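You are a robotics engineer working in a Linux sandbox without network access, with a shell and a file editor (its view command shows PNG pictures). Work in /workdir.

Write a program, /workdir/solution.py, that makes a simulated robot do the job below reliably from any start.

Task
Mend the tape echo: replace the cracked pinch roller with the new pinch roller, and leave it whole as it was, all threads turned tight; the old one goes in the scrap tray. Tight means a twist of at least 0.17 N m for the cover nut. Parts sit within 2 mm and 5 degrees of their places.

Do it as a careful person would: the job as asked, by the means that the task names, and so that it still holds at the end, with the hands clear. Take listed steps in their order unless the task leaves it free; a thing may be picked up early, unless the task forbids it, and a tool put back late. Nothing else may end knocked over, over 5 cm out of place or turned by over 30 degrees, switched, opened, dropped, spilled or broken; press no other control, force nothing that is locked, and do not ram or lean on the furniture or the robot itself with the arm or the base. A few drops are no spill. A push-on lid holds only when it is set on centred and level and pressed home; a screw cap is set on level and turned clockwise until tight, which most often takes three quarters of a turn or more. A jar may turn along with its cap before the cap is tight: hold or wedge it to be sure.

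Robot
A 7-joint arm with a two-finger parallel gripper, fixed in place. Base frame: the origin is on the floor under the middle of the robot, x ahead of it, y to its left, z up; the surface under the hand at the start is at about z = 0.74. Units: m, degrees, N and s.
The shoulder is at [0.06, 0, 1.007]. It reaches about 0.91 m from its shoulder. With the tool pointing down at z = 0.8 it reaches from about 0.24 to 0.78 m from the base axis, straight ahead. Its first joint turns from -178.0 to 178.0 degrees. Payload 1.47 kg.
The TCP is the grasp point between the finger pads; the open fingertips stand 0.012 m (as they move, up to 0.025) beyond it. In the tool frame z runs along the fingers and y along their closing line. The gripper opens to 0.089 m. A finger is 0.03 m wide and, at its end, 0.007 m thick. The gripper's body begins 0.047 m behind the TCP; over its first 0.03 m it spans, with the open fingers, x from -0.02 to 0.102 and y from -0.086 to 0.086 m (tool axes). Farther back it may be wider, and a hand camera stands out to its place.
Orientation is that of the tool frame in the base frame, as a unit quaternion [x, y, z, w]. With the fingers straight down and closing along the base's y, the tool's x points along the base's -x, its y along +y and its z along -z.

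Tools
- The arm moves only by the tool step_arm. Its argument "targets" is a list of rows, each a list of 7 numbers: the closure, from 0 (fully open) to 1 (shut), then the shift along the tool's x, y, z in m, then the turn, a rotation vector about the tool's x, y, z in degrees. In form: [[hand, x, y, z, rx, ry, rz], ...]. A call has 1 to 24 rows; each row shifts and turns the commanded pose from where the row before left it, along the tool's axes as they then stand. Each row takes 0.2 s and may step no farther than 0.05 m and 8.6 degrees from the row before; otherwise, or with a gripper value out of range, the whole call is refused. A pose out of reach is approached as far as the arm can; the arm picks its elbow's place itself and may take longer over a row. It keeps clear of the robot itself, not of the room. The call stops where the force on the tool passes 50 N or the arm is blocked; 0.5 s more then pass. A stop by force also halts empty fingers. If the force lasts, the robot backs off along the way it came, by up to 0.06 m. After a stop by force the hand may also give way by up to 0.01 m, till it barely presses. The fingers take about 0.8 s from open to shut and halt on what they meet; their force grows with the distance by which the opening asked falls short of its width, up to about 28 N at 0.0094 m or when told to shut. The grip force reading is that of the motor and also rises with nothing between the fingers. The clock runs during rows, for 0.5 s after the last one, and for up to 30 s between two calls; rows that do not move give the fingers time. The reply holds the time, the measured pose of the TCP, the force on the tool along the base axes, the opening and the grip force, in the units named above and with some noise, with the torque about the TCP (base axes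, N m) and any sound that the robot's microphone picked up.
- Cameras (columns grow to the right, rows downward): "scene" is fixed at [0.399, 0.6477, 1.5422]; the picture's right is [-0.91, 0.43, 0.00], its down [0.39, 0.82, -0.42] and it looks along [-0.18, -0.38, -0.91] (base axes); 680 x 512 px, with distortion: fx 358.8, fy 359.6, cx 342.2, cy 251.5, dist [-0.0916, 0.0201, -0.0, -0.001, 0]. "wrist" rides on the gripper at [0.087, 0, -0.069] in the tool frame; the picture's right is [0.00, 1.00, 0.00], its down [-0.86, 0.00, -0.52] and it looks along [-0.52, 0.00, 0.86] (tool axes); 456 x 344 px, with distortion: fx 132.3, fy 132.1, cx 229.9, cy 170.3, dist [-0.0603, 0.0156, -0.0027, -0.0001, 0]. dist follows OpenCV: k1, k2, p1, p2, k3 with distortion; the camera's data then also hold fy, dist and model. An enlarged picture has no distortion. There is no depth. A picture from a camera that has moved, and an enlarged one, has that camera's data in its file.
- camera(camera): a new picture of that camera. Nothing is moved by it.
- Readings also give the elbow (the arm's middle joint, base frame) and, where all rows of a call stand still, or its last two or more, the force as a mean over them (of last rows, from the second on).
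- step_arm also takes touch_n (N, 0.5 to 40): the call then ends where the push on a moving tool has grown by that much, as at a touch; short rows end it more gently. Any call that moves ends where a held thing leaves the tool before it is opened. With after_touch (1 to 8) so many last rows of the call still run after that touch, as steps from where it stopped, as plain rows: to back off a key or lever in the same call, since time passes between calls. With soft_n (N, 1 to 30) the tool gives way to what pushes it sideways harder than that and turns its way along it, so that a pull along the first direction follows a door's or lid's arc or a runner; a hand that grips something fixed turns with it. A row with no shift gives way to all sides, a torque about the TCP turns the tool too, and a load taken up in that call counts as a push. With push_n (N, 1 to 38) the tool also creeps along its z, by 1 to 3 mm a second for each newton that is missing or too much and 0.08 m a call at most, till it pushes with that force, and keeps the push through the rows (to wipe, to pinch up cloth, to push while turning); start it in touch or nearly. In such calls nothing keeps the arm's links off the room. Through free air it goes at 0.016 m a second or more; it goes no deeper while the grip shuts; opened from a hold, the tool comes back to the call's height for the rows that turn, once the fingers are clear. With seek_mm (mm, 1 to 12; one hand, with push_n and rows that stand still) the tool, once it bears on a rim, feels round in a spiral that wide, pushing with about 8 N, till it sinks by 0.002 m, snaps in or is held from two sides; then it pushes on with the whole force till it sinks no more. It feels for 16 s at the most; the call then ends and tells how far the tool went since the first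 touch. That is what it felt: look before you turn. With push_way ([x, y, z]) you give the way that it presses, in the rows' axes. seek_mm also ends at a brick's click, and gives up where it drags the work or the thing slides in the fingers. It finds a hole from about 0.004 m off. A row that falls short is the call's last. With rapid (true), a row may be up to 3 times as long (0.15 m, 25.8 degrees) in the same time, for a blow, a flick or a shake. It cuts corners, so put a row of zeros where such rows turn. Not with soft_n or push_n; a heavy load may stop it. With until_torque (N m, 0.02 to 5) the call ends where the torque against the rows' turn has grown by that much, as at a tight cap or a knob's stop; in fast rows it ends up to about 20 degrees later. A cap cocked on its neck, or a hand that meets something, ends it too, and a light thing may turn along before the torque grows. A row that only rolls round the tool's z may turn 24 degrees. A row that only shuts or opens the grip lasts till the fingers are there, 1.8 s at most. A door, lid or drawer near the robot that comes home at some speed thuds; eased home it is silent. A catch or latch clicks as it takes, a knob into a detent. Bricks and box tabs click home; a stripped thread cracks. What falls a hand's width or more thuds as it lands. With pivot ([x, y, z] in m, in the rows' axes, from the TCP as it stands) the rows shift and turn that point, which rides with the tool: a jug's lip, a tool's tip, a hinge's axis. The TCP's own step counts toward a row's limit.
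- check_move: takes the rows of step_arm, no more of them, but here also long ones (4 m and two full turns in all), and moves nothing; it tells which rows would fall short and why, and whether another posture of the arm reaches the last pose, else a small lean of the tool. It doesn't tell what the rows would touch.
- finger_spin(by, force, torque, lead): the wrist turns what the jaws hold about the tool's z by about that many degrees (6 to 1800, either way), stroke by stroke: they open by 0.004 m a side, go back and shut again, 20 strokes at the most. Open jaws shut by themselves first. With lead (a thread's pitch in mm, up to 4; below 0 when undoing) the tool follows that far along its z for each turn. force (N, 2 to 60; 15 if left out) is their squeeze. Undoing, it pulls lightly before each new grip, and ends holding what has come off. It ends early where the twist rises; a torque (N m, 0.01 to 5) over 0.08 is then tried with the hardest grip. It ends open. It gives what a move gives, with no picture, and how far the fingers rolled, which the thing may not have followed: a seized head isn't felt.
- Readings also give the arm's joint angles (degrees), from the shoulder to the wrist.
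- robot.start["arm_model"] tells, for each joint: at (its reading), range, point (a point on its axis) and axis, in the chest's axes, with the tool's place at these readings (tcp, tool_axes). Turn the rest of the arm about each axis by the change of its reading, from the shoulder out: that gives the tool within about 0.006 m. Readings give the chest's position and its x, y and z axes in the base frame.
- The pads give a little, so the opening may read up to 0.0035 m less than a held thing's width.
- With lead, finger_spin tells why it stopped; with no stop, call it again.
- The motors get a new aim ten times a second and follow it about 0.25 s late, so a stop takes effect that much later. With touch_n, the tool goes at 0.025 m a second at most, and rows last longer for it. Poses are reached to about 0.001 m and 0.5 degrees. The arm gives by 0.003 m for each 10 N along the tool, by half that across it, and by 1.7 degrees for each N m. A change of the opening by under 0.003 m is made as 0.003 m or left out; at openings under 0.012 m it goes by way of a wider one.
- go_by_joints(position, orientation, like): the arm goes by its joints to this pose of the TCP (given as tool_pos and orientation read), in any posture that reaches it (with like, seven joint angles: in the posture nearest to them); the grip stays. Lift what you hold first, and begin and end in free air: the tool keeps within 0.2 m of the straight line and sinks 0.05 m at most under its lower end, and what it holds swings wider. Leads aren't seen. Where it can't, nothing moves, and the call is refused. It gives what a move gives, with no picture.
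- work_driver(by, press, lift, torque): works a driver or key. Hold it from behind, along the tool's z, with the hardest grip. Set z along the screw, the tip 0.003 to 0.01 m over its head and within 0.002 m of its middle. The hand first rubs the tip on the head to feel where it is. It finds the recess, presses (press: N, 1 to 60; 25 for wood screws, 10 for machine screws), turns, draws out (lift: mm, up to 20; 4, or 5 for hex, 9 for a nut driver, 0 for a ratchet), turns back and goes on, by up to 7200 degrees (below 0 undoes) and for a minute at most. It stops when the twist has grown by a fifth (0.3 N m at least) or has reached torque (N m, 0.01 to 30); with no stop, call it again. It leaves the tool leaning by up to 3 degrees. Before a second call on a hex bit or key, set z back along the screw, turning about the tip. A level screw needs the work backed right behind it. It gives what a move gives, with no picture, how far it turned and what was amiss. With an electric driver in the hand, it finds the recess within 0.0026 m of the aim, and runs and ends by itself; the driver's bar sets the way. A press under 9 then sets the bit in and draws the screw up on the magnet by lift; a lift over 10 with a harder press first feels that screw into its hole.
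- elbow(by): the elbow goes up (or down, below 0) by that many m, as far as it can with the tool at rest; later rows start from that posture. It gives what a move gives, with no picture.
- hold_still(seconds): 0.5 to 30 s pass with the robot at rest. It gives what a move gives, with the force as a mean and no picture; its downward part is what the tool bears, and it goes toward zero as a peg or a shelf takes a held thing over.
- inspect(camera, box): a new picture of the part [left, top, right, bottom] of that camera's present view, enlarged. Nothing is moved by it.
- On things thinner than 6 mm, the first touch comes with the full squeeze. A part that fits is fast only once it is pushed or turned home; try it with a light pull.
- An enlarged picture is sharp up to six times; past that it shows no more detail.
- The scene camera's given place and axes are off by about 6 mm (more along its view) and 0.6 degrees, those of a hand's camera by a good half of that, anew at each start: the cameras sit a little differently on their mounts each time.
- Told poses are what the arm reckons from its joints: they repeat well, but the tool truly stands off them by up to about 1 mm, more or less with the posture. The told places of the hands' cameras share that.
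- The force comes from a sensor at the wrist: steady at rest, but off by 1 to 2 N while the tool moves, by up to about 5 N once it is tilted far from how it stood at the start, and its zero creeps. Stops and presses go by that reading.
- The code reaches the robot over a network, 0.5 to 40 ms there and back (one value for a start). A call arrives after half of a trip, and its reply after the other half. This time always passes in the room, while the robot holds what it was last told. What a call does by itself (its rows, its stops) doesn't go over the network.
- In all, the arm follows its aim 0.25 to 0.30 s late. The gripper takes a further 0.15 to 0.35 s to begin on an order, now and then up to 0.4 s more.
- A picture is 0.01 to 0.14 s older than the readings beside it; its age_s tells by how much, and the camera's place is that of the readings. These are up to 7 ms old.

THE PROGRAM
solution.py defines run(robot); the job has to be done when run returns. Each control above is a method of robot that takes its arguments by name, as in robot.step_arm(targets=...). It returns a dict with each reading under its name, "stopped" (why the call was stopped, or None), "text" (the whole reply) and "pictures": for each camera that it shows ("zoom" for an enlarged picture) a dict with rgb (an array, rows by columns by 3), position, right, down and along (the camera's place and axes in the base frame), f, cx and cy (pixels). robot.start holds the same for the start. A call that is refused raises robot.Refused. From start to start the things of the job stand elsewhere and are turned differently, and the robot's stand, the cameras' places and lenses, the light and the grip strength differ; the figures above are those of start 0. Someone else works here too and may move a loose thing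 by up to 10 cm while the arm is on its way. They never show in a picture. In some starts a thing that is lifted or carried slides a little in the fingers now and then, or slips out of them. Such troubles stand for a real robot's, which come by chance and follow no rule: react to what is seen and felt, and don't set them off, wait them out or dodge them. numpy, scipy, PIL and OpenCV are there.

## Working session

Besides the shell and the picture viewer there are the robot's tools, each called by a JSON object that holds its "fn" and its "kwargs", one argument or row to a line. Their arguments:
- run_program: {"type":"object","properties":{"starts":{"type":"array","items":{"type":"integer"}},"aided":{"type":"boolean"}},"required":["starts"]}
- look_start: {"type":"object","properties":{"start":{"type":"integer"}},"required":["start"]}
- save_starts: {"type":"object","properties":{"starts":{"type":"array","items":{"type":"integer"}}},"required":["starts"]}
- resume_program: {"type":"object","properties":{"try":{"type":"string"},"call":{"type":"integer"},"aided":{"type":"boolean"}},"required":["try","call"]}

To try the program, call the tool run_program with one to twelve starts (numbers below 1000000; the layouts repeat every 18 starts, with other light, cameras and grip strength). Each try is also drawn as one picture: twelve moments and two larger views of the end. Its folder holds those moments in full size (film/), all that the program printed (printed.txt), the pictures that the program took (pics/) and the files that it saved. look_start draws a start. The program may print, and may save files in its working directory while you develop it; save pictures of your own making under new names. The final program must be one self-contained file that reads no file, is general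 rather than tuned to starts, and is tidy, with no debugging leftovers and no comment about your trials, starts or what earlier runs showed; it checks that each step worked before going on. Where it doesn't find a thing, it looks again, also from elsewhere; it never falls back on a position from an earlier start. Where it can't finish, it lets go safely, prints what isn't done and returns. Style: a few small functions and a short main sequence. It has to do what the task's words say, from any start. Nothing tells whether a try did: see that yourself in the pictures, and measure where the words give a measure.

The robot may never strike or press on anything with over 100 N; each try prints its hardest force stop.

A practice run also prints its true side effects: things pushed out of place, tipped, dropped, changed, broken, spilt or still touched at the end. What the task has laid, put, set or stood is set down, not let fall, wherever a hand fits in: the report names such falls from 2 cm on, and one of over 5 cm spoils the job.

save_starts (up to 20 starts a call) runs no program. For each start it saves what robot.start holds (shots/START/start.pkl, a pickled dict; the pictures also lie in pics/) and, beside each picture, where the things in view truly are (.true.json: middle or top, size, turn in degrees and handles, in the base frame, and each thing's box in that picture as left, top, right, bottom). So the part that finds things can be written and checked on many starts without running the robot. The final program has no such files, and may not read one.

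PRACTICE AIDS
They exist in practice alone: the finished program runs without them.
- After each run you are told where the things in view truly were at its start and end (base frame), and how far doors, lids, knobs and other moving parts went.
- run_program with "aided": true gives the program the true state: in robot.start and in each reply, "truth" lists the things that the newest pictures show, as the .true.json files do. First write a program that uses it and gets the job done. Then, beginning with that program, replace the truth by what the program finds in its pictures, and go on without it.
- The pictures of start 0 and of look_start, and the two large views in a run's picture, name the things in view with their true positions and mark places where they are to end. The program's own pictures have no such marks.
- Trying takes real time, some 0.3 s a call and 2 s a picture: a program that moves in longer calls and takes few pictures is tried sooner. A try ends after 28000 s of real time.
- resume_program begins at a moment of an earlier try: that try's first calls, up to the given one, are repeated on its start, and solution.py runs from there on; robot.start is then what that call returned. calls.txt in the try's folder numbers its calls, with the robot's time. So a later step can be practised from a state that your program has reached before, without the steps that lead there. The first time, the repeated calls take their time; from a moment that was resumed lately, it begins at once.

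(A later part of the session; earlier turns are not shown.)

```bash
        if "snap" not in arm.sounds:
            arm.call("step_arm", targets=arm.still(8), push_n=force, soft_n=2)
    if "snap" not in arm.sounds and touch_top(arm, top, 0.004) > top[2] + 0.0008:
        raise Setback("the roller cap does not snap home")
    arm.move(arm.p + 0.01 * UP, step=0.003)
    confirm_seated(arm, bench, cap)


def screw_on(arm, bench, nut):
    """Set the nut on the stud, turn it tight and feel that it stands as low as it did."""
    fit(arm, bench, nut)
    tight = 0
    for _ in range(9):
        if tight < 2:
            tight = tight + 1 if "twist" in arm.call("finger_spin", by=1080, lead=1.0, torque=TWIST) else 0
    arm.grip(gap_for(nut))
    bench.poses[nut] = bench.on_echo(nut.seat)
    top = bench.poses[nut].p + nut.height / 2 * UP
    if tight < 2 or touch_top(arm, top + 0.003 * UP, 0.007) > top[2] + 0.0012:
        raise Setback("the cover nut does not come tight on the cover")
    arm.move(arm.p + 0.02 * UP, step=0.005)


def stand_clear(arm, bench):
    """Set down what is still held and lift the open hand clear of the work."""
    if arm.load:
        park(arm, bench, False)
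    arm.move(at(arm.p, max(arm.p[2], bench.table + OVERLOOK + 0.05)))
    arm.grip(FULL_OPENING)


def back_off(arm, bench):
    """After a setback: note where a lost part fell, loosen empty fingers and draw back."""
    if arm.lost:
        bench.lose(arm.lost, arm.held_pose().p)
        arm.lost = None
    if not arm.load and arm.opening > 0.005:
        arm.grip(min(arm.opening + 0.008, FULL_OPENING))
    if arm.p[2] < bench.table + OVERLOOK:
        arm.move(arm.p + 0.03 * UP, step=0.006)


def persist(arm, bench, step, *things):
    """Do a step, beginning it anew after each setback; returns whether it got done."""
    for attempt in range(8):
        try:
            if attempt:
                back_off(arm, bench)
            step(arm, bench, *things)
            return True
        except (Setback, arm.robot.Refused) as setback:
            print("Setback:", setback)
    return False


STEPS = [("find the tape echo", get_bearings),
         ("calibrate the camera", calibrate),
         ("find the scrap tray", find, TRAY),
         ("find the new roller", find, NEW_ROLLER),
         ("unscrew the cover nut", lay_aside, NUT),
         ("lift the head cover off", lay_aside, COVER),
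         ("pull the roller cap off", lay_aside, CAP),
         ("put the cracked roller in the scrap tray", scrap, OLD_ROLLER),
         ("fit the new roller", put_back, NEW_ROLLER),
         ("press the roller cap on", press_on, CAP),
         ("put the head cover back", put_back, COVER),
         ("screw the cover nut tight", screw_on, NUT)]


def run(robot):
    arm, bench = Arm(robot), Bench()
    done = 0
    while done < len(STEPS) and persist(arm, bench, *STEPS[done][1:]):
        done += 1
    persist(arm, bench, stand_clear)
    left = [step[0] for step in STEPS[done:]]
    print("Not done: " + "; ".join(left) if left else "The tape echo is mended.")
EOF
python3 - <<'EOF'
s=open('/workdir/dev/main.py').read()
a=s.index('# ---------------------------------------------------------------- the arm')
open('/workdir/dev/main.py','w').write(s[:a]+open('/tmp/new_tail.py').read())
from ed import sub
sub('''CARRY, LOOKOUT = 0.175, 0.36            # heights of the TCP
''','''OVERLOOK, LOOKOUT = 0.175, 0.36         # heights of the TCP for a close and a wide view
TALLEST, CLEARANCE = 0.28, 0.012        # height allowed for what is not known; room kept on the way
CROWDING = ((0, 30), (0.004, 8), (0.008, 4), (0.016, 2), (0.032, 1))   # cost of coming so near to something
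LIKENESS = 0.45                         # least quality of a match
''','''def peaks(score''','''def hull(cells):
    corners = cv2.convexHull(cv2.findNonZero(cells.astype(np.uint8)))
    return cv2.fillConvexPoly(np.zeros(cells.shape, np.uint8), corners, 1) > 0


def widened(heights, margin):
    return cv2.dilate(heights, cv2.getStructuringElement(cv2.MORPH_ELLIPSE, (2 * round(margin / CELL) + 1,) * 2))


def peaks(score''',
'''    proud: float = 0.0          # how far above that it rests until pressed or turned home
''','''    perch: tuple = None         # where it waits meanwhile: on the tape window, or on the cover there
    proud: float = 0.0          # how far above its seat it rests until pressed or turned home
''','WINDOW = (0.0, 0.07, 0.074)\n','',
'"blue", (0, 0, 0.087))','"blue", (0, 0, 0.087), (0, 0.07, 0.074))',
'(0, 0, 0.115), 0.006)','(0, 0, 0.115), (-0.035, 0.07, 0.074), 0.006)',
'(*SPINDLE, 0.096), 0.0015)','(*SPINDLE, 0.096), (0.05, 0.07, 0.116), 0.0015)',
'''    def sample(self, uv, image=None):''','''    def pixel(self, uv):
        return tuple(np.moveaxis(np.clip(np.rint(uv[..., ::-1]), 0, np.array(self.rgb.shape[:2]) - 1).astype(int), -1, 0))

    def sample(self, uv, image=None):''',
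'''        return np.log(self.sample(self.project(points)) + 6) @ np.array([[1, 0, 0], [-1, -1, 1], [0, 1, 0]])
''','''        return np.log(self.sample(self.project(points)) + 6) @ HUES

    def expanse(self, points):
        """The pixels of the even surface, lit or shaded, on which most of these points lie."""
        uv = self.project(points)
        seeds = self.pixel(uv[self.shows(uv)])
        colour = cv2.GaussianBlur(np.log(self.rgb + 6) @ HUES, (0, 0), 0.8)
        if len(seeds[0]) < len(points) / 2:
            return np.zeros(colour.shape[:2], bool)
        change = np.linalg.norm(np.concatenate(np.gradient(colour * (3, 1.5, 1), axis=(0, 1)), -1), axis=-1)
        red, blue, light = np.moveaxis(cv2.GaussianBlur(colour, (0, 0), 1.5) - np.median(colour[seeds], 0), -1, 0)
        even = (change < 0.035 + 1.3 * np.median(change[seeds])) & (np.hypot((red + 0.05 * light) / 0.08, (blue - 0.1 * light) / 0.115) < 1)
        count, patches = cv2.connectedComponents(cv2.morphologyEx(even.astype(np.uint8), cv2.MORPH_OPEN, None), None, 4)
        chosen = np.bincount(patches[seeds], minlength=count) > 0.04 * len(seeds[0])
        return cv2.morphologyEx((chosen[patches] & (patches > 0)).astype(np.uint8), cv2.MORPH_CLOSE, None) > 0
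''',
'''TINTS = {''','''HUES = np.float32([[1, 0, 0], [-1, -1, 1], [0, 1, 0]])
TINTS = {''',
'''    ground = widened(np.maximum(bench.heights(), bench.table + TRAY_BLOCKS[0][4]), CLEARANCE) + CLEARANCE
''','''    heights = bench.heights() if bench.echo else bench.table + bench.bound
    ground = widened(np.maximum(heights, bench.table + TRAY_BLOCKS[0][4]), CLEARANCE) + CLEARANCE
''')
s=open('/workdir/dev/trace.py').read()
a=s.index("_wrap('best_stance'"); b=s.index("_wrap('touch_top'")
s=s[:a]+'''_wrap('best_stance',lambda a,r:'at %s rel %.0f lean %.0f x %.3f %s'%(a[3],wrap(azimuth(a[3])-r[0]),r[1],r[2][0],_gap(a,r)))
def _gap(a,r):
    H=a[1].heights(a[2]); R=tool_axes(*r[:2]); p=a[3]-R@r[2]
    im=np.clip((H-a[1].table)*800+(H>a[1].table)*40,0,255).astype('u1'); im=cv2.cvtColor(im,cv2.COLOR_GRAY2BGR); im[~a[1].tabletop(),0]=90
    c=lambda p:tuple(int(x) for x in((p[1]+.9)/CELL,(p[0]+.9)/CELL)); cv2.line(im,c(a[3]),c(a[3]+0.1*R[:,0]),(0,0,255)); cv2.imwrite('map%03d.png'%_S['n'],im[225:,75:][::-1,::-1])
    return [int(sum(cost*((q[:,2]<widened(H,m)[cell(q)]-.002).any()) for m,cost in CROWDING)) for q in (p+piece@R.T for piece in hand_shape(gap_for(a[2])))]
_recognise=recognise
def recognise(view,bench,thing,guess,rise=0.0004):
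    r=_recognise(view,bench,thing,guess,rise)
    if r: _log('      merit %.2f doubt %.2f'%(r[1],bench.doubt(thing,r[0].p))) if thing not in bench.poses else None
    else: _log('      no')
    return r
_sight=sight
def sight(view,thing,*a,**k):
    pose,q=_sight(view,thing,*a,**k); _see(view,thing,pose,q); return pose,q
_check_hold=check_hold
def check_hold(arm):
    _S['m']=[]; r=_check_hold(arm); v=_S['m'][0][0]; _see(v,arm.load,arm.held_pose(),max(m[2] for m in _S['m']),'hold %s tilt %.1f kept %.2f slid %.2f'%((arm.hold.offset*1000).round(1),arm.hold.tilt,_S['m'][0][2],_S['m'][1][2])); return r
_wrap('pin_down',lambda a,r:r and '%s %s'%(r.p,_err(a[2],r)))
'''+s[b:]
a=s.index('def match('); b=s.index('def _wrap(')
s=s[:a]+'''def match(view,thing,tries,step,slack,axes=np.eye(3)):
    pose,q=_match(view,thing,tries,step,slack,axes); _S.setdefault('m',[]).append((view,pose,q)); _S['m']=_S['m'][-4:]
    return pose,q
def _see(view,thing,pose,q,more=''):
    _log('   #%d'%_S['pic'],thing.name,'q %.2f'%q,pose.p,'slant %.0f yaw %.1f'%(slant(pose.R),heading(pose.R[:,2 if thing.round else 0])),_err(thing,pose),more)
    _S['rec'].append((_S['pic'],thing.name,pose.p,pose.R,q,view.eye,view.axes,view.f,view.centre,dict(_S['truth']))); pickle.dump(_S['rec'],open('rec.pkl','wb'))
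'''+s[b:]
import re
s=re.sub(r"_wrap\('check_hold'.*\n","",s); s=re.sub(r"_wrap\('examine'.*\n","",s); s=re.sub(r"_wrap\('suspects'.*\n","",s)
s=s.replace("np.packbits(bench.bare))","(bench.bound*100).round().astype('u1'),{k.name:v for k,v in bench.missing.items()})").replace("step is get_bearings","step is calibrate")
s=s.replace("(r['stopped'] or '')[:75]","(r['stopped'] or '').replace('the force on the tool changed by as much as was asked','touch')[:60].split(';')[0]")
open('/workdir/dev/trace.py','w').write(s)
s=open('/workdir/dev/rp.py').read()
s=s.replace("    b.bare=np.unpackbits(bare)[:b.bare.size].reshape(b.bare.shape)>0\n","    if bare.ndim==2: b.bound=bare/100.\n")
open('/workdir/dev/rp.py','w').write(s)
EOF
cat > u8.py <<'EOF'
from rp import *
from main import *
from mont import mont
import time
for run,ns,th in(('015_start1',range(83,91),NUT),('015_start1',range(118,126),NUT),('015_start0',(169,170,171,172,175,247,248),NEW_ROLLER)):
    rec=pickle.load(open(rundir(run)+'/rec.pkl','rb')); mount,b=state(run,160)
    for n in ns:
        r=[x for x in rec if x[0]==n][-1]; v=View(pic(run,n),mount); t=time.time()
        g=recognise(v,b,th,Pose(r[2],r[3])); print(n,r[2],g and ('%.2f'%g[1],round(slant(g[0].R))),'%.1fs'%(time.time()-t))
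mount,b=state('015_start1',60); t=time.time()
for n in(31,53,111): b.map_table(View(pic('015_start1',n),mount))
print(time.time()-t); H=b.heights(); print(time.time()-t)
im=np.clip((H-b.table)*800+(H>b.table)*40,0,255).astype('u1'); im=cv2.cvtColor(im,cv2.COLOR_GRAY2BGR); im[~b.tabletop(),0]=90
cv2.imwrite('a.png',cv2.resize(im[225:,75:][::-1,::-1],None,fx=2,fy=2))
EOF
python3 u8.py; ./mk.sh
```

```text
83 [ 0.4524 -0.3152  0.7541] ('0.39', 125) 0.4s
84 [ 0.4997 -0.3136  0.7541] ('0.42', 125) 0.4s
85 [ 0.4675 -0.3168  0.7541] ('0.40', 126) 0.4s
86 [ 0.4997 -0.3136  0.7541] ('0.41', 125) 0.4s
87 [ 0.5035 -0.321   0.7524] ('0.41', 125) 0.4s
88 [ 0.4564 -0.0263  0.8557] None 0.4s
89 [ 0.4444 -0.3077  0.7541] ('0.39', 125) 0.4s
90 [ 0.4675 -0.3168  0.7541] ('0.40', 126) 0.4s
118 [ 0.4566 -0.0283  0.8557] ('0.52', 0) 0.4s
119 [0.4182 0.0872 0.7477] None 0.3s
120 [0.4407 0.0179 0.8132] ('0.22', 90) 0.4s
121 [ 0.4883 -0.3058  0.7523] None 0.4s
122 [0.4183 0.0871 0.7477] ('0.06', 0) 0.4s
123 [ 0.4566 -0.0284  0.8557] ('0.52', 0) 0.4s
124 [ 0.4592 -0.3263  0.7525] ('0.35', 90) 0.4s
125 [0.4418 0.0183 0.8132] ('0.09', 180) 0.3s
169 [0.5553 0.1853 0.7468] ('0.19', 33) 0.3s
170 [0.1723 0.5227 0.7468] None 0.3s
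171 [0.2478 0.5047 0.7468] ('0.56', 0) 0.3s
172 [0.4393 0.4599 0.8396] None 0.3s
175 [0.5562 0.183  0.7504] ('0.14', 29) 0.3s
247 [0.1767 0.5179 0.7532] None 0.3s
248 [0.2477 0.5048 0.7468] ('0.56', 0) 0.3s
1.408301591873169
1.5272629261016846
```

View /workdir/dev/a.png

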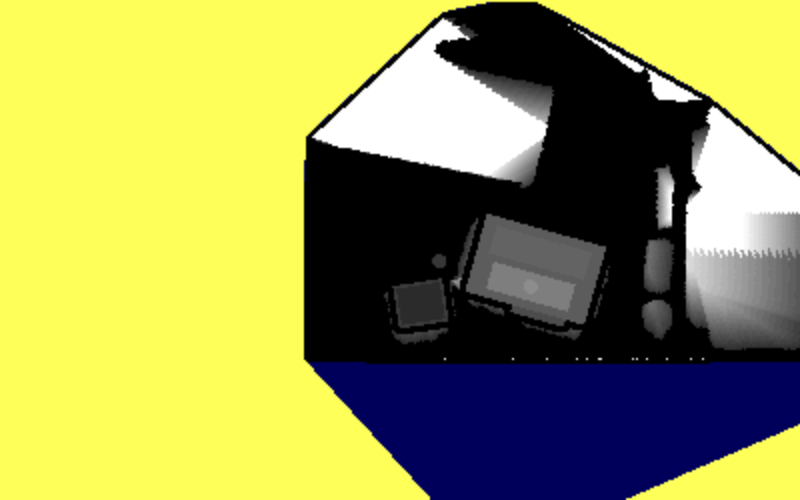

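```bash
cd /workdir; ls; ls dev; wc -l dev/main.py; sed -n 1,330p dev/main.py
```

```text
dev
pics
runs
shots
solution.py
start0
a.png
b.png
c.png
cal.pkl
core.py
data.py
e1.py
e10.py
e11.py
e2.py
e3.py
e4.py
e5.py
e6.py
e7.py
e8.py
e9.py
ed.py
lib0.py
main.py
main_v1.py
mk.sh
mont.py
rp.py
scenes0.png
scenes1.png
scenes2.png
t1.py
t10.py
t2.py
t3.py
t4.py
t5.py
t6.py
t7.py
t8.py
t9.py
trace.py
u1.py
u2.py
u3.py
u4.py
u5.py
u6.py
u7.py
u8.py
vis.py
x1.py
1167 dev/main.py
"""Replace the pinch roller of a tape echo.

Things are found by matching their outlines in the wrist camera's pictures, and
set down or fitted by touch. A step that goes amiss looks for its part anew.
Lengths are in metres, angles in degrees, heights of things above the table.
"""
from collections import namedtuple
from contextlib import suppress
from dataclasses import dataclass

import cv2
import numpy as np
from scipy.optimize import least_squares
from scipy.spatial.transform import Rotation

UP = np.array([0.0, 0.0, 1.0])
SHOULDER = np.array([0.06, 0.0, 1.007])
WRIST, WRIST_REACH = 0.25, 0.69         # wrist behind the TCP, and from the shoulder
FULL_OPENING = 0.0888
FINGERTIP, HALF_FINGER = 0.0249, 0.015  # tip beyond the TCP when gripping; half its width
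SHUT_TIP = 0.0243
OVERLOOK, LOOKOUT = 0.175, 0.36         # heights of the TCP for a close and a wide view
TALLEST, CLEARANCE = 0.28, 0.012        # height allowed for what is not known; room kept on the way
CROWDING = ((0, 30), (0.004, 8), (0.008, 4), (0.016, 2), (0.032, 1))   # cost of coming so near to something
LIKENESS = 0.45                         # least quality of a match
TIPPING = (-30, 60)                     # a quarter turn of leans that clear the table
TWIST = 0.28                            # N m, for the cover nut
CELL = 0.004
PLAN = np.stack(np.meshgrid(*[np.arange(-0.9, 1.0, CELL)] * 2, indexing="ij"), -1)

Pose = namedtuple("Pose", "p R")
Hold = namedtuple("Hold", "offset tilt")  # in the tool's axes; the lean that sets the part upright


class Setback(Exception):
    """The step at hand went amiss and has to begin anew."""


# ---------------------------------------------------------------- geometry

def unit(v):
    return v / (np.linalg.norm(v, axis=-1, keepdims=True) + 1e-12)


def wrap(angle):
    return (angle + 180) % 360 - 180


def turn(rotvec):
    return Rotation.from_rotvec(rotvec, degrees=True).as_matrix()


def heading(v):
    return np.degrees(np.arctan2(v[1], v[0]))


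def azimuth(p):
    return heading(p[:2] - SHOULDER[:2])


def outward(yaw, p):
    """Of a yaw and its opposite, the one that points away from the robot at p."""
    return yaw if abs(wrap(yaw - azimuth(p))) <= 90 else yaw + 180


def slant(R):
    return np.degrees(np.arccos(np.clip(R[2, 2], -1, 1)))


def tool_axes(yaw, lean):
    """Fingers down and closing level, the camera's side toward `yaw` and raised by `lean`."""
    return turn(yaw * UP) @ np.diag([1.0, -1.0, -1.0]) @ turn([0, lean, 0])


def at(xy, z):
    return np.concatenate([xy[..., :2], np.broadcast_to(z, xy.shape[:-1])[..., None]], -1)


def square(half, step):
    side = np.arange(-half, half + step / 2, step)
    return at(np.stack(np.meshgrid(side, side), -1).reshape(-1, 2), 0.0)


def cell(p):
    return tuple(np.moveaxis(np.clip(np.rint((p[..., :2] - PLAN[0, 0]) / CELL), 0, len(PLAN) - 1).astype(int), -1, 0))


def depth(cells):
    """How far inside the marked region of the plan each cell lies."""
    return CELL * cv2.distanceTransform(cells.astype(np.uint8), cv2.DIST_L2, 5)


def hull(cells):
    corners = cv2.convexHull(cv2.findNonZero(cells.astype(np.uint8)))
    return cv2.fillConvexPoly(np.zeros(cells.shape, np.uint8), corners, 1) > 0


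def widened(heights, margin):
    return cv2.dilate(heights, cv2.getStructuringElement(cv2.MORPH_ELLIPSE, (2 * round(margin / CELL) + 1,) * 2))


def peaks(score, places, count, apart):
    """Indices of the best scores whose places lie apart."""
    score, best = score.copy(), []
    for _ in range(count):
        best.append(np.argmax(score))
        score[np.linalg.norm(places - places[best[-1]], axis=-1) < apart] = -np.inf
    return best


# ---------------------------------------------------------------- the things
# An outline is an array of rows: a point on an edge, and the edge's direction there.

def arc(radius, z, count, spread=180):
    a = np.radians(spread * ((2 * np.arange(count) + 1) / count - 1))
    return np.stack([radius * np.cos(a), radius * np.sin(a), z + 0 * a, -np.sin(a), np.cos(a), 0 * a], -1)


def line(a, b, count):
    a, b = np.array(a, float), np.array(b, float)
    return np.array([[*(a + (b - a) * (i + 0.5) / count), *unit(b - a)] for i in range(count)])


def oblong(x0, x1, y0, y1, z, count, corner=0.004):
    return np.vstack([line((x0 + corner, y, z), (x1 - corner, y, z), 2 * count) for y in (y0, y1)]
                     + [line((x, y0 + corner, z), (x, y1 - corner, z), count) for x in (x0, x1)])


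def drum(radius, near, far, *rings):
    """A round part as an eye on its +x side sees it, with rings (radius, z) on the near face."""
    return np.vstack([arc(radius, near, 30), arc(radius, far, 10, 75)]
                     + [line((0, y, near), (0, y, far), 3) for y in (radius, -radius)]
                     + [arc(*ring, 20 // len(rings)) for ring in rings])


@dataclass(eq=False)
class Thing:
    name: str
    span: float                 # width of the view that shows it well
    top: np.ndarray             # outline from above
    under: np.ndarray = None    # outline from below, for round parts
    width: float = 0.0
    height: float = 0.0
    tint: str = None
    seat: tuple = None          # its middle when in place, in the echo's axes
    perch: tuple = None         # where it waits meanwhile: on the tape window, or on the cover there
    proud: float = 0.0          # how far above its seat it rests until pressed or turned home

    @property
    def round(self):
        return self.under is not None

    def rest(self, R):
        """Height of the middle above what the thing lies on."""
        angle = np.radians(slant(R))
        return (self.height * abs(np.cos(angle)) + self.width * np.sin(angle)) / 2

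    def placed(self, p, R, eye, shape=None):
        """Points and directions of the outline that faces the eye, at one or many places."""
        outline = self.top
        if self.round:
            outline, axis = (self.top, R[:, 2]) if np.mean((eye - p) @ R[:, 2]) > 0 else (self.under, -R[:, 2])
            side = unit(np.cross(axis, eye - p))
            R = np.stack([np.cross(side, axis), side, axis + 0 * side], -1)
        outline, axes = outline if shape is None else shape, np.swapaxes(R, -1, -2)
        return p[..., None, :] + outline[:, :3] @ axes, outline[:, 3:] @ axes


# The echo's axes stand on the table under its stud, x along the cover and y to the rear.
SPINDLE = (0.0502, -0.006)
ECHO_BLOCKS = [                 # x from, to, y from, to, top
    (-0.025, 0.085, -0.06, -0.04, 0.045),       # knobs
    (-0.124, 0.124, -0.045, 0.117, 0.0655),     # deck
    (-0.081, 0.081, -0.024, 0.024, 0.069),      # plate
    (-0.099, 0.099, 0.042, 0.099, 0.074),       # window
    (-0.068, -0.015, -0.001, 0.015, 0.088),     # heads
    (0.046, 0.054, -0.010, 0.012, 0.1),         # spindle and capstan
    (-0.004, 0.004, -0.004, 0.004, 0.121)]      # stud
TRAY_BLOCKS = [(-0.05, 0.05, -0.043, 0.043, 0.026), (-0.044, 0.044, -0.037, 0.037, 0.004)]
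COVER_BLOCK = (-0.085, 0.085, -0.028, 0.028)
DECK = oblong(-0.118, 0.118, -0.039, 0.1113, 0.0655, 10)
ROLLER_FACE = drum(0.01145, 0.0068, -0.0068, (0.00524, 0.0071), (0.00326, 0.0071))
HUES = np.float32([[1, 0, 0], [-1, -1, 1], [0, 1, 0]])
TINTS = {"grey": (0, 0), "orange": (0.4, -0.37), "brass": (0.25, -0.95), "blue": (-0.26, 0.29), "red": (1.05, -0.2)}

SHUT_ECHO = Thing("tape echo", 0.26, np.vstack([DECK, oblong(*COVER_BLOCK, 0.108, 8),
                                                oblong(-0.0987, 0.0987, 0.042, 0.0988, 0.074, 4)]))
OPEN_ECHO = Thing("tape echo", 0.24, np.vstack([DECK[DECK[:, 1] < 0.04],
                                                oblong(-0.0811, 0.0811, -0.0243, 0.0243, 0.0688, 8)]))
TRAY = Thing("scrap tray", 0.18, oblong(-0.05, 0.05, -0.0425, 0.0425, 0.026, 8, 0.012), tint="red")
COVER = Thing("head cover", 0.22, np.vstack([oblong(*COVER_BLOCK, 0.021, 10), arc(0.0037, 0.021, 8)]),
              None, 0.056, 0.042, "blue", (0, 0, 0.087), (0, 0.07, 0.074))
NUT = Thing("cover nut", 0.06, drum(0.0116, 0.007, -0.0026, (0.00326, 0.007)),
            drum(0.0116, 0.0026, -0.007, (0.0065, 0.007), (0.00326, 0.007)),
            0.023, 0.014, "brass", (0, 0, 0.115), (-0.035, 0.07, 0.074), 0.006)
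CAP = Thing("roller cap", 0.06, drum(0.0093, 0.0047, -0.0053, (0.0068, 0.0055)),
            drum(0.0093, 0.0053, -0.0047, (0.003, 0.0053)),
            0.019, 0.011, "grey", (*SPINDLE, 0.096), (0.05, 0.07, 0.116), 0.0015)
OLD_ROLLER = Thing("cracked roller", 0.06, ROLLER_FACE, ROLLER_FACE, 0.023, 0.014, "orange", (*SPINDLE, 0.083))
NEW_ROLLER = Thing("new roller", 0.06, ROLLER_FACE, ROLLER_FACE, 0.023, 0.014, "grey", (*SPINDLE, 0.083))

# A mark is a hue (weights of red, green and blue), the points that have it and those that lack it.
COVER_MARK = ((-1, 0, 1), [oblong(x, x + 0.05, -0.016, 0.016, 0, 5, 0) for x in (-0.075, 0.025)],
              [arc(0.004, 0, 8), oblong(-0.105, 0.105, -0.06, 0.06, 0, 12, 0)])
MARKS = {SHUT_ECHO: COVER_MARK,
         COVER: (*COVER_MARK[:2], COVER_MARK[2][1:]),
         TRAY: ((1, -1, 0), [arc(0.02, 0, 12), oblong(-0.04, 0.04, -0.033, 0.033, 0, 5, 0)],
                [oblong(-0.07, 0.07, -0.062, 0.062, 0, 8, 0)])}


def lying(tilt, yaws):
    return [turn(yaw * UP) @ turn([0, tilt, 0]) for yaw in yaws]


ATTITUDES = [R for tilt, step in ((0, 360), (30, 45), (60, 30), (90, 20), (120, 30), (150, 45), (180, 360))
             for R in lying(tilt, range(0, 360, step))]


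# ---------------------------------------------------------------- seeing

class View:
    """A picture without distortion, its camera corrected by the error of the mount."""

    def __init__(self, picture, mount):
        self.rgb = picture["rgb"].astype(np.float32)
        self.f, self.centre = picture["f"], np.array([picture["cx"], picture["cy"]])
        self.told = np.array(picture["position"]), np.array([picture[k] for k in ("right", "down", "along")])
        self.remount(mount)

    def remount(self, mount):
        eye, axes = self.told
        self.eye, self.axes = eye + mount[:3] @ axes, turn(mount[3:]) @ axes
        return self

    def project(self, points):
        v = (points - self.eye) @ self.axes.T
        return self.centre + self.f * v[..., :2] / np.maximum(v[..., 2:], 1e-3)

    def shows(self, uv):
        return ((uv > 1) & (uv < np.array(self.rgb.shape[1::-1]) - 2)).all(-1)

    def pixel(self, uv):
        return tuple(np.moveaxis(np.clip(np.rint(uv[..., ::-1]), 0, np.array(self.rgb.shape[:2]) - 1).astype(int), -1, 0))

    def sample(self, uv, image=None):
        count = uv.size // 2
        flat = np.resize(np.clip(uv, -9, 9999).astype(np.float32), (count // 1024 + 1, 1024, 2))
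        out = cv2.remap(self.rgb if image is None else image, flat, None, cv2.INTER_LINEAR,
                        borderMode=cv2.BORDER_REPLICATE)
        return out.reshape(-1, 3)[:count].reshape(*uv.shape[:-1], 3)

    def colour(self, points):
        """Logarithms of red over green, blue over green, and green."""
        return np.log(self.sample(self.project(points)) + 6) @ HUES

    def expanse(self, points):
        """The pixels of the even surface, lit or shaded, on which most of these points lie."""
        uv = self.project(points)
        seeds = self.pixel(uv[self.shows(uv)])
        colour = cv2.GaussianBlur(np.log(self.rgb + 6) @ HUES, (0, 0), 0.8)
        if len(seeds[0]) < len(points) / 2:
            return np.zeros(colour.shape[:2], bool)
        change = np.linalg.norm(np.concatenate(np.gradient(colour * (3, 1.5, 1), axis=(0, 1)), -1), axis=-1)
        red, blue, light = np.moveaxis(cv2.GaussianBlur(colour, (0, 0), 1.5) - np.median(colour[seeds], 0), -1, 0)
        even = (change < 0.035 + 1.3 * np.median(change[seeds])) & (np.hypot((red + 0.05 * light) / 0.08, (blue - 0.1 * light) / 0.115) < 1)
        count, patches = cv2.connectedComponents(cv2.morphologyEx(even.astype(np.uint8), cv2.MORPH_OPEN, None), None, 4)
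        chosen = np.bincount(patches[seeds], minlength=count) > 0.04 * len(seeds[0])
        return cv2.morphologyEx((chosen[patches] & (patches > 0)).astype(np.uint8), cv2.MORPH_CLOSE, None) > 0

    def strokes(self, points, directions):
        uv = self.project(points)
        along = unit(self.project(points + 1e-4 * directions) - uv)
        return uv, along, along[..., ::-1] * [1, -1]

    def shares(self, points):
        """Each point's share of an outline: less where many crowd together in the picture."""
        uv = self.project(points.reshape(-1, *points.shape[-2:]).mean(0))
        apart = np.linalg.norm(uv[:, None] - uv, axis=-1)
        room = 1 / np.exp(-(apart / (0.08 * apart.max() + 1e-6)) ** 2).sum(1)
        return room / room.sum()

    def contrast(self, points, directions, blur):
        """From 0 to 1: how much the colour changes across each outline rather than along it."""
        image = cv2.GaussianBlur(self.rgb, (0, 0), blur)
        uv, along, across = self.strokes(points, directions)

        def step(way):
            a, b = self.sample(uv + blur * way, image), self.sample(uv - blur * way, image)
            return np.linalg.norm(a - b, axis=-1) / (40 + (a + b).mean(-1))

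        excess = np.maximum(step(across) - step(along), 0)
        return (excess / (excess + 0.06) * self.shows(uv)) @ self.shares(points)

    def edges(self, points, directions, reach):
        """For each point of an outline: the edge nearby, its normal and how distinct it is."""
        uv, along, across = self.strokes(points, directions)
        steps = np.linspace(-1, 1, 21)
        normal = across[:, None]
        probes = [uv[:, None] + reach * steps[:, None] * normal + k * along[:, None] for k in (-1.5, 0, 1.5)]
        rise = np.linalg.norm(np.mean([self.sample(q + normal) - self.sample(q - normal) for q in probes], 0), axis=-1)
        peak = (rise[:, 1:-1] >= rise[:, :-2]) & (rise[:, 1:-1] >= rise[:, 2:])
        best = 1 + np.argmax(peak * rise[:, 1:-1] * np.exp(-2 * steps[1:-1] ** 2), 1)
        a, b, c = (rise[np.arange(len(uv)), best + k] for k in (-1, 0, 1))
        shift = steps[best] + 0.1 * np.clip(0.5 * (a - c) / np.minimum(a - 2 * b + c, -1e-6), -1, 1)
        weight = b ** 2 / (b ** 2 + (4 + 0.08 * self.sample(uv).mean(-1)) ** 2)
        return uv + reach * shift[:, None] * across, across, weight * self.shows(uv) * peak.any(1)


def refine(view, thing, start, slack, axes):
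    """Draw an outline onto the edges nearby; slack says how freely it shifts and turns in these axes."""
    def pose(x):
        return Pose(start.p + axes @ (x * slack)[:3], turn(axes @ (x * slack)[3:]) @ start.R)

    def misfit(x):
        return ((view.project(thing.placed(*pose(x), view.eye)[0]) - uv) * normal).sum(-1)

    x = np.zeros(6)
    for reach in (8, 5, 3, 3):
        uv, normal, weight = view.edges(*thing.placed(*pose(x), view.eye), reach)
        for _ in range(3):
            error = misfit(x)
            slope = np.stack([(misfit(x + 1e-3 * e) - error) / 1e-3 for e in np.eye(6)])
            trust = 0.3 * weight / (1 + (error / (0.3 * reach)) ** 2)
            x = x - np.linalg.solve((slope * trust) @ slope.T + np.eye(6), slope @ (trust * error) + x)
    return pose(x), weight * np.exp(-misfit(x) ** 2 / 2) @ view.shares(thing.placed(*pose(x), view.eye)[0])


def match(view, thing, tries, step, slack, axes=np.eye(3)):
    """The best pose near any of the tries (places `step` apart, axes), and its quality from 0 to 1."""
    blur = max(1.2, 0.6 * step * view.f / np.linalg.norm(tries[0][0].mean(0) - view.eye))
```

```bash
cd /workdir; sed -n 330,680p dev/main.py
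```

```text
    blur = max(1.2, 0.6 * step * view.f / np.linalg.norm(tries[0][0].mean(0) - view.eye))
    scores = [view.contrast(*thing.placed(places, R, view.eye), blur) for places, R in tries]
    best = np.argsort([-score.max() for score in scores])[:4]
    fits = [refine(view, thing, Pose(tries[i][0][scores[i].argmax()], tries[i][1]), slack, axes) for i in best]
    return max(fits, key=lambda fit: fit[1])


def marked(view, mark, z):
    """The poses at which a mark stands out most on the plane at this height."""
    hue, having, lacking = mark
    uv, places, yaws = view.project(at(PLAN, z)), at(PLAN, z).reshape(-1, 3), range(0, 180, 10)
    plan = np.log(view.sample(uv) + 6) @ np.float32(hue)

    def mean(points, yaw):
        kernel = np.zeros((81, 81), np.float32)
        cells = np.rint(points[:, :3] @ turn(yaw * UP)[:2].T / CELL + 40).astype(int)
        np.add.at(kernel, tuple(cells.T), 1 / len(points))
        return cv2.filter2D(plan, -1, kernel).ravel()

    score = np.array([np.min([mean(group, yaw) for group in having], 0)
                      - np.max([mean(group, yaw) for group in lacking], 0) for yaw in yaws])
    ahead = view.shows(uv) & (PLAN[..., 0] > 0) & (np.abs(np.linalg.norm(PLAN, axis=-1) - 0.6) < 0.35)
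    best = np.where(ahead.ravel(), score.max(0), -9)
    return [Pose(places[i], turn(yaws[score[:, i].argmax()] * UP))
            for i in peaks(best, places, 2, 0.06) if best[i] > 0.4]


# ---------------------------------------------------------------- the arm

class Arm:
    """Moves in the base frame, the fingers closing level, and notices when its load is gone."""

    def __init__(self, robot):
        self.robot, self.state = robot, robot.start
        self.closure, self.load, self.hold, self.mount = 0.0, None, None, np.zeros(6)
        self.sounds, self.lost = "", None
        self.lens = robot.start["pictures"]["wrist"]
        view = View(self.lens, self.mount)
        self.eye, self.sight = (view.eye - self.p) @ self.R, view.axes @ self.R

    @property
    def p(self):
        return np.array(self.state["tool_pos"])

    @property
    def R(self):
        return Rotation.from_quat(self.state["orientation"]).as_matrix()

    @property
    def yaw(self):
        return heading(self.R[:, 1]) + 90

    @property
    def lean(self):
        return np.degrees(np.arctan2(self.R[2, 0], -self.R[2, 2]))

    @property
    def opening(self):
        return self.state["gripper_width"]

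    def call(self, name, **arguments):
        """Run a control that moves the arm; returns why it stopped, if it did."""
        self.state = getattr(self.robot, name)(**arguments)
        self.sounds += str(self.state.get("heard") or "")
        if self.load and self.opening < self.load.width - 0.01:
            self.lost, self.load = self.load, None
            raise Setback(f"the {self.lost.name} has left the fingers")
        return self.state["stopped"] or ""

    def held_pose(self):
        return Pose(self.p + self.R @ self.hold.offset, self.R @ tool_axes(0, self.hold.tilt).T)

    def unwind(self, z):
        """Rise and take the plain posture: elbow up, the camera facing away from the robot."""
        self.move(at(self.p, max(z, self.p[2])))
        way = float(azimuth(self.p))
        orientation = Rotation.from_matrix(tool_axes(way, 0)).as_quat().tolist()
        with suppress(self.robot.Refused):
            self.call("go_by_joints", position=self.p.tolist(), orientation=orientation, like=[way, 0, 0, 90, 0, 90, 0])

    def course(self, p, yaw, lean, step, sweep=8):
        """Poses from here straight to a goal, turning the way round that keeps the last joint in its range."""
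        swing = 0.0
        if yaw is not None:
            swing = wrap(azimuth(p) - azimuth(self.p)) - wrap(azimuth(p) - yaw) + self.state["joint angles"][6]
            swing += wrap(yaw - self.yaw - swing)
        tip = 0.0 if lean is None else lean - self.lean
        count = int(max(np.linalg.norm(p - self.p) / step, np.hypot(swing, tip) / sweep)) + 1
        return [Pose(self.p + k * (p - self.p), tool_axes(self.yaw + k * swing, self.lean + k * tip))
                for k in np.arange(1, count + 1) / count]

    def rows(self, course):
        return [[self.closure, *((b.p - a.p) @ a.R).tolist(),
                 *Rotation.from_matrix(a.R.T @ b.R).as_rotvec(degrees=True).tolist()]
                for a, b in zip([Pose(self.p, self.R)] + course, course)]

    def still(self, count):
        return [[self.closure, 0, 0, 0, 0, 0, 0]] * count

    def follow(self, course, **feel):
        """Go along a course and come to rest; returns whether a touch ended the move."""
        rows = self.rows(course) + self.still(0 if feel else 2)
        for first in range(0, len(rows), 24):
            stopped = self.call("step_arm", targets=rows[first:first + 24], **feel)
            if stopped and "touch_n" not in feel:
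                raise Setback("the arm was stopped on its way")
            if stopped:
                return True
        return False

    def move(self, p, yaw=None, lean=None, step=0.02, **feel):
        return self.follow(self.course(p, yaw, lean, step), **feel)

    def lower(self, p, yaw, lean, step=0.006, within=0.002):
        """Go to a pose through what should be free air."""
        if self.move(p, yaw, lean, step, touch_n=5) and np.linalg.norm(self.p - p) > within:
            raise Setback("something is in the hand's way")

    def settle(self, p, yaw, lean):
        for _ in range(3):
            if np.linalg.norm((self.p - p)[:2]) > 0.0003:
                self.move(p, yaw, lean)

    def feel_down(self, z, step=0.002):
        return self.move(at(self.p, z), step=step, touch_n=2.5)

    def reaches(self, p, yaw, lean):
        return "fall short" not in self.robot.check_move(targets=self.rows(self.course(p, yaw, lean, 0.15, 30)))["text"]

    def grip(self, opening):
        self.load, self.closure = None, 1 - opening / FULL_OPENING
        self.call("step_arm", targets=self.still(1))

    def enlarge(self, middle, zoom):
        """A part of the wrist camera's view, its place reckoned from that of the TCP."""
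        size = np.array(self.lens["rgb"].shape[1::-1])
        half = size / 2 / np.clip(zoom, 1, 6)
        middle = np.clip(np.multiply(middle, size), half, size - half)
        box = np.rint([*(middle - half), *(middle + half)]).astype(int).tolist()
        picture = self.robot.inspect(camera="wrist", box=box)["pictures"]["zoom"]
        position = self.p + self.sight @ self.eye @ [picture[k] for k in ("right", "down", "along")]
        return View(dict(picture, position=position), self.mount)

    def look(self, place=None, span=None):
        """The wrist camera's whole view, or the part of it that spans so much about a place."""
        if place is None:
            return self.enlarge((0.5, 0.5), 1)
        v, size = self.sight @ ((place - self.p) @ self.R - self.eye), self.lens["rgb"].shape[1::-1]
        ray, f = v[:2] / max(v[2], 0.01), self.lens["f"]
        middle = (self.lens["cx"], self.lens["cy"]) + f * ray / (1 - self.lens["dist"][0] * min(ray @ ray, 1.5))
        return self.enlarge(middle / size, size[1] * v[2] / (f * span * np.sqrt(1 + ray @ ray)))


def slab(x0, x1, half, z):
    x, y = np.meshgrid(np.linspace(x0, x1, int((x1 - x0) / 0.01) + 2), np.linspace(-half, half, int(half / 0.005) + 2))
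    return at(np.stack([x.ravel(), y.ravel()], -1), z)


def hand_shape(opening):
    """Points on the fronts of the fingertips, fingers, knuckles, body, camera and wrist, in the tool's axes."""
    return [slab(-0.015, 0.015, opening / 2 + 0.008, FINGERTIP), slab(-0.016, 0.016, opening / 2 + 0.016, 0.0),
            slab(-0.019, 0.019, opening / 2 + 0.042, -0.018), slab(-0.04, 0.04, 0.07, -0.047),
            slab(0.04, 0.11, 0.03, -0.047), np.vstack([slab(-0.07, 0.07, 0.07, z) for z in (-0.14, -0.2, -0.26)])]


# ---------------------------------------------------------------- the bench

class Bench:
    """What is known of the table and of the things on it."""

    def __init__(self):
        self.table, self.echo, self.grey = 0.74, None, None
        self.poses, self.missing = {}, {}       # things as last seen; where those not seen were last
        self.failures = []                      # place and yaw of each grip that came to nothing
        self.bound = np.full(PLAN.shape[:2], TALLEST)

    def on_echo(self, point):
        return Pose(self.echo.p + self.echo.R @ point, self.echo.R)

    def fitting_yaw(self, part):
        """The hand's yaw over the echo: closing across the cover, and along it beside the capstan."""
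        return outward(heading(self.echo.R[:, 0 if part is COVER else 1]), self.echo.p)

    def seated(self, part):
        pose = self.poses.get(part)
        off = pose and np.abs(pose.p - self.on_echo(part.seat).p)
        return pose and np.hypot(*off[:2]) < 0.003 and off[2] < 0.005 + part.proud and slant(pose.R) < 8

    def lose(self, thing, place):
        self.poses.pop(thing, None)
        self.missing[thing] = place

    def move_echo(self, pose):
        """Note the echo's pose; what lies on it has gone along."""
        spin = pose.R @ self.echo.R.T
        for thing, (p, R) in self.poses.items():
            if p[2] > self.table + 0.06:
                self.poses[thing] = Pose(pose.p + spin @ (p - self.echo.p), spin @ R)
        self.echo = pose

    def relief(self, xy, but=None):
        """Height of the table, echo, tray or cover at each place."""
        blocks = [(self.poses[TRAY], block) for block in TRAY_BLOCKS if TRAY in self.poses]
        blocks += [(self.echo, block) for block in ECHO_BLOCKS]
        if COVER in self.poses and but is not COVER:
            blocks.append((self.poses[COVER], (*COVER_BLOCK, COVER.height / 2)))
        z = np.full(xy.shape[:-1], self.table)
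        for (p, R), (x0, x1, y0, y1, top) in blocks:
            x, y = np.moveaxis((xy[..., :2] - p[:2]) @ R[:2, :2], -1, 0)
            inside = (x > x0) & (x < x1) & (y > y0) & (y < y1)
            z[inside] = (p[2] + top + x * R[2, 0] + y * R[2, 1])[inside]
        return z

    def map_table(self, view):
        """Nothing stands so high at a place that it would hide bare table that the view shows."""
        round_echo = np.vstack([oblong(-0.12 - d, 0.12 + d, -0.05 - d, 0.11 + d, 0, 25) for d in (0.02, 0.035, 0.05)])
        bare = view.expanse(SHUT_ECHO.placed(*self.echo, None, round_echo)[0])
        for height in np.arange(0, TALLEST, 0.01):
            uv = view.project(at(PLAN, self.table + height))
            clear = view.shows(uv) & bare[view.pixel(uv)]
            self.bound[clear] = np.minimum(self.bound[clear], height)

    def tabletop(self):
        return hull((self.bound == 0) | (self.relief(PLAN) > self.table))

    def heights(self, but=None):
        """How high things stand, or may stand, at each cell of the plan."""
        z, top = self.relief(PLAN, but), self.tabletop()
        known = self.relief(PLAN) > self.table
        for part, (p, _) in self.poses.items():
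            spot = np.linalg.norm(PLAN - p[:2], axis=-1) < 0.014
            known |= spot
            if part.round and part is not but:
                z[spot] = np.maximum(z[spot], p[2] + 0.012)
        aisle = hull(top | (np.linalg.norm(PLAN, axis=-1) < 0.1)) & (depth(top) < 0.01)
        return np.where(aisle | (depth(~known) < 0.016), z, self.table + self.bound)

    def free_spot(self, near):
        """A place on the table with room all round it, far from the edge and within easy reach."""
        inside = depth(self.tabletop())
        room = np.minimum(depth(self.heights() == self.table), inside)
        strain = np.maximum(np.abs(np.linalg.norm(PLAN - SHOULDER[:2], axis=-1) - 0.47) - 0.1, 0)
        score = (np.minimum(room, 0.08) + 0.3 * np.minimum(inside, 0.12)
                 - 0.15 * np.linalg.norm(PLAN - near[:2], axis=-1) - 0.5 * strain)
        if room.max() < 0.035:
            raise Setback("no free spot is seen on the table")
        return at(PLAN.reshape(-1, 2)[np.argmax(np.where(room < 0.035, -9, score))], self.table)

    def failed(self, place, yaw=None):
        """How many grips have come to nothing at a place, or there with about this yaw."""
        return sum(np.linalg.norm(p - place) < 0.02 and (yaw is None or abs(wrap(yaw - tried)) < 45)
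                   for p, tried in self.failures)

    def doubt(self, thing, place):
        """What speaks against a thing being at a place: clutter, other parts, failed grips, the distance."""
        doubt = 0.1 * self.failed(place)
        doubt += 0.3 * any(np.linalg.norm(place - p) < 0.012 for other, (p, _) in self.poses.items() if other.round)
        if thing in self.missing:
            doubt += 0.4 * np.linalg.norm((place - self.missing[thing])[:2])
            doubt += 0.15 * (thing.round and self.bound[cell(place)] > 0.015 and self.relief(place) == self.table)
        return doubt

    def has_tint(self, view, thing, pose):
        if thing.round:
            patch = np.vstack([arc(0.37 * thing.width, 0.45 * thing.height, 16), arc(thing.width / 2, 0, 6, 60)])
        else:
            patch = thing.top * [0.7, 0.7, 1, 1, 1, 1]
        tint = np.median(view.colour(thing.placed(*pose, view.eye, patch)[0]), 0)[:2] - self.grey
        return thing.tint == min(TINTS, key=lambda name: np.linalg.norm(tint - TINTS[name]))


# ---------------------------------------------------------------- getting about

def glide(arm, bench, p, yaw=None, lean=0):
    """Go to a pose, or to as near above it as is clear. A load is kept low, so that it cannot fall far."""
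    shape = hand_shape(arm.opening)
    if arm.load:
        half = (COVER_BLOCK[1] if arm.load is COVER else arm.load.width / 2, arm.load.width / 2)
        underside = slab(-half[0], half[0], half[1], -arm.load.height / 2)
        shape.append(arm.hold.offset + underside @ tool_axes(0, arm.hold.tilt))
    heights = bench.heights() if bench.echo else bench.table + bench.bound
    ground = widened(np.maximum(heights, bench.table + TRAY_BLOCKS[0][4]), CLEARANCE) + CLEARANCE
    course = [Pose(arm.p, arm.R)] + arm.course(at(p, arm.p[2]), yaw, lean, 0.015 if arm.load else 0.03)
    z = np.array([arm.p[2] + (ground[cell(points)] - points[:, 2]).max()
                  for points in (here + np.vstack(shape) @ R.T for here, R in course)])
    end = max(z[-1], p[2])
    z[0], z[-1] = max(z[0], arm.p[2]), end
    z = (z - 0.02 * np.abs(np.arange(len(z))[:, None] - np.arange(len(z)))).max(1).clip(0 if arm.load else p[2])
    if z[0] > arm.p[2] + 0.002:
        arm.move(at(arm.p, z[0]))
    arm.follow([Pose(at(here, height), R) for (here, R), height in zip(course[1:], z[1:])])
    if z[-1] > end + 0.002:
        arm.move(at(p, end), yaw, lean)


def hover(arm, bench, place, height, yaw=None):
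    """Stand over a place, or as near as the arm reaches and leaning to see it."""
    way, z = place[:2] - SHOULDER[:2], bench.table + height
    far, limit = np.linalg.norm(way), np.sqrt(WRIST_REACH ** 2 - (z + WRIST - SHOULDER[2]) ** 2)
    glide(arm, bench, at(SHOULDER[:2] + unit(way) * np.clip(far, 0.3, limit), z),
          azimuth(place) if yaw is None else yaw, np.clip(150 * (far - limit - 0.03), 0, 25))


# ---------------------------------------------------------------- finding

def sight(view, thing, guess, rise=0.0004, reach=None):
    """The pose of a thing near a guess, however it lies there, and the quality of the match."""
    if not thing.round:
        step = (reach or 0.015) / 5 if (reach or 0) < 0.03 else 0.006
        yaws = range(-180, 180, 4) if thing is SHUT_ECHO else range(-88, 90, 4)
        tries = [(guess.p + square(reach or 0.015, step), turn((heading(guess.R[:, 0]) + yaw) * UP)) for yaw in yaws]
        tip = 1.0 if thing is COVER else 0.0
        return match(view, thing, tries, step, np.array([0.005, 0.005, rise, tip, tip, 3]))

    def best(attitudes, tip):
        base = guess.p - thing.rest(guess.R) * UP + square(reach or 0.009, 0.0015)
        tries = [(base + thing.rest(R) * UP, R) for R in attitudes]
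        return match(view, thing, tries, 0.0015, np.array([0.005, 0.005, rise, tip, tip, 8]))

    attitudes = [R for R in ATTITUDES if thing.top is not thing.under or R[2, 2] > -0.1]
    resting = best([R for R in attitudes if round(slant(R)) % 90 == 0], 0.5)
    leaning = best(attitudes, 8)
    return leaning if leaning[1] > resting[1] + 0.1 else resting


def recognise(view, bench, thing, guess, rise=0.0004):
    """The pose of a thing near a guess and how well it stands out there; None if shape or colour are wrong."""
    pose, quality = sight(view, thing, guess, max(rise, 0.003 * (thing is COVER)))
    if quality < LIKENESS or not bench.has_tint(view, thing, pose):
        return None
    points, directions = thing.placed(*pose, view.eye)
    pattern = [view.contrast(pose.p + scale * (points - pose.p), directions, 1.5) for scale in (0.65, 0.8, 1.3, 1.5)]
    return pose, quality - np.mean(pattern)


def examine(arm, bench, thing, guess, within=0.03):
    """Look for a thing where it is thought to be; note and return its pose, or None."""
    pose, _ = recognise(arm.look(guess.p, thing.span), bench, thing, guess) or (None, 0)
    if pose and np.linalg.norm(pose.p - guess.p) < within:
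        bench.poses[thing] = pose
        return pose
    return None


def suspects(arm, bench, thing):
    """The likeliest poses of a thing in all that the wrist camera sees."""
    view = arm.look()
    bench.map_table(view)
    if not thing.round:
        heights = (0.02,) if thing is TRAY else (0.11, COVER.height)
        return [Pose(at(p, bench.table + z - (z if thing is TRAY else thing.height / 2)), R)
```

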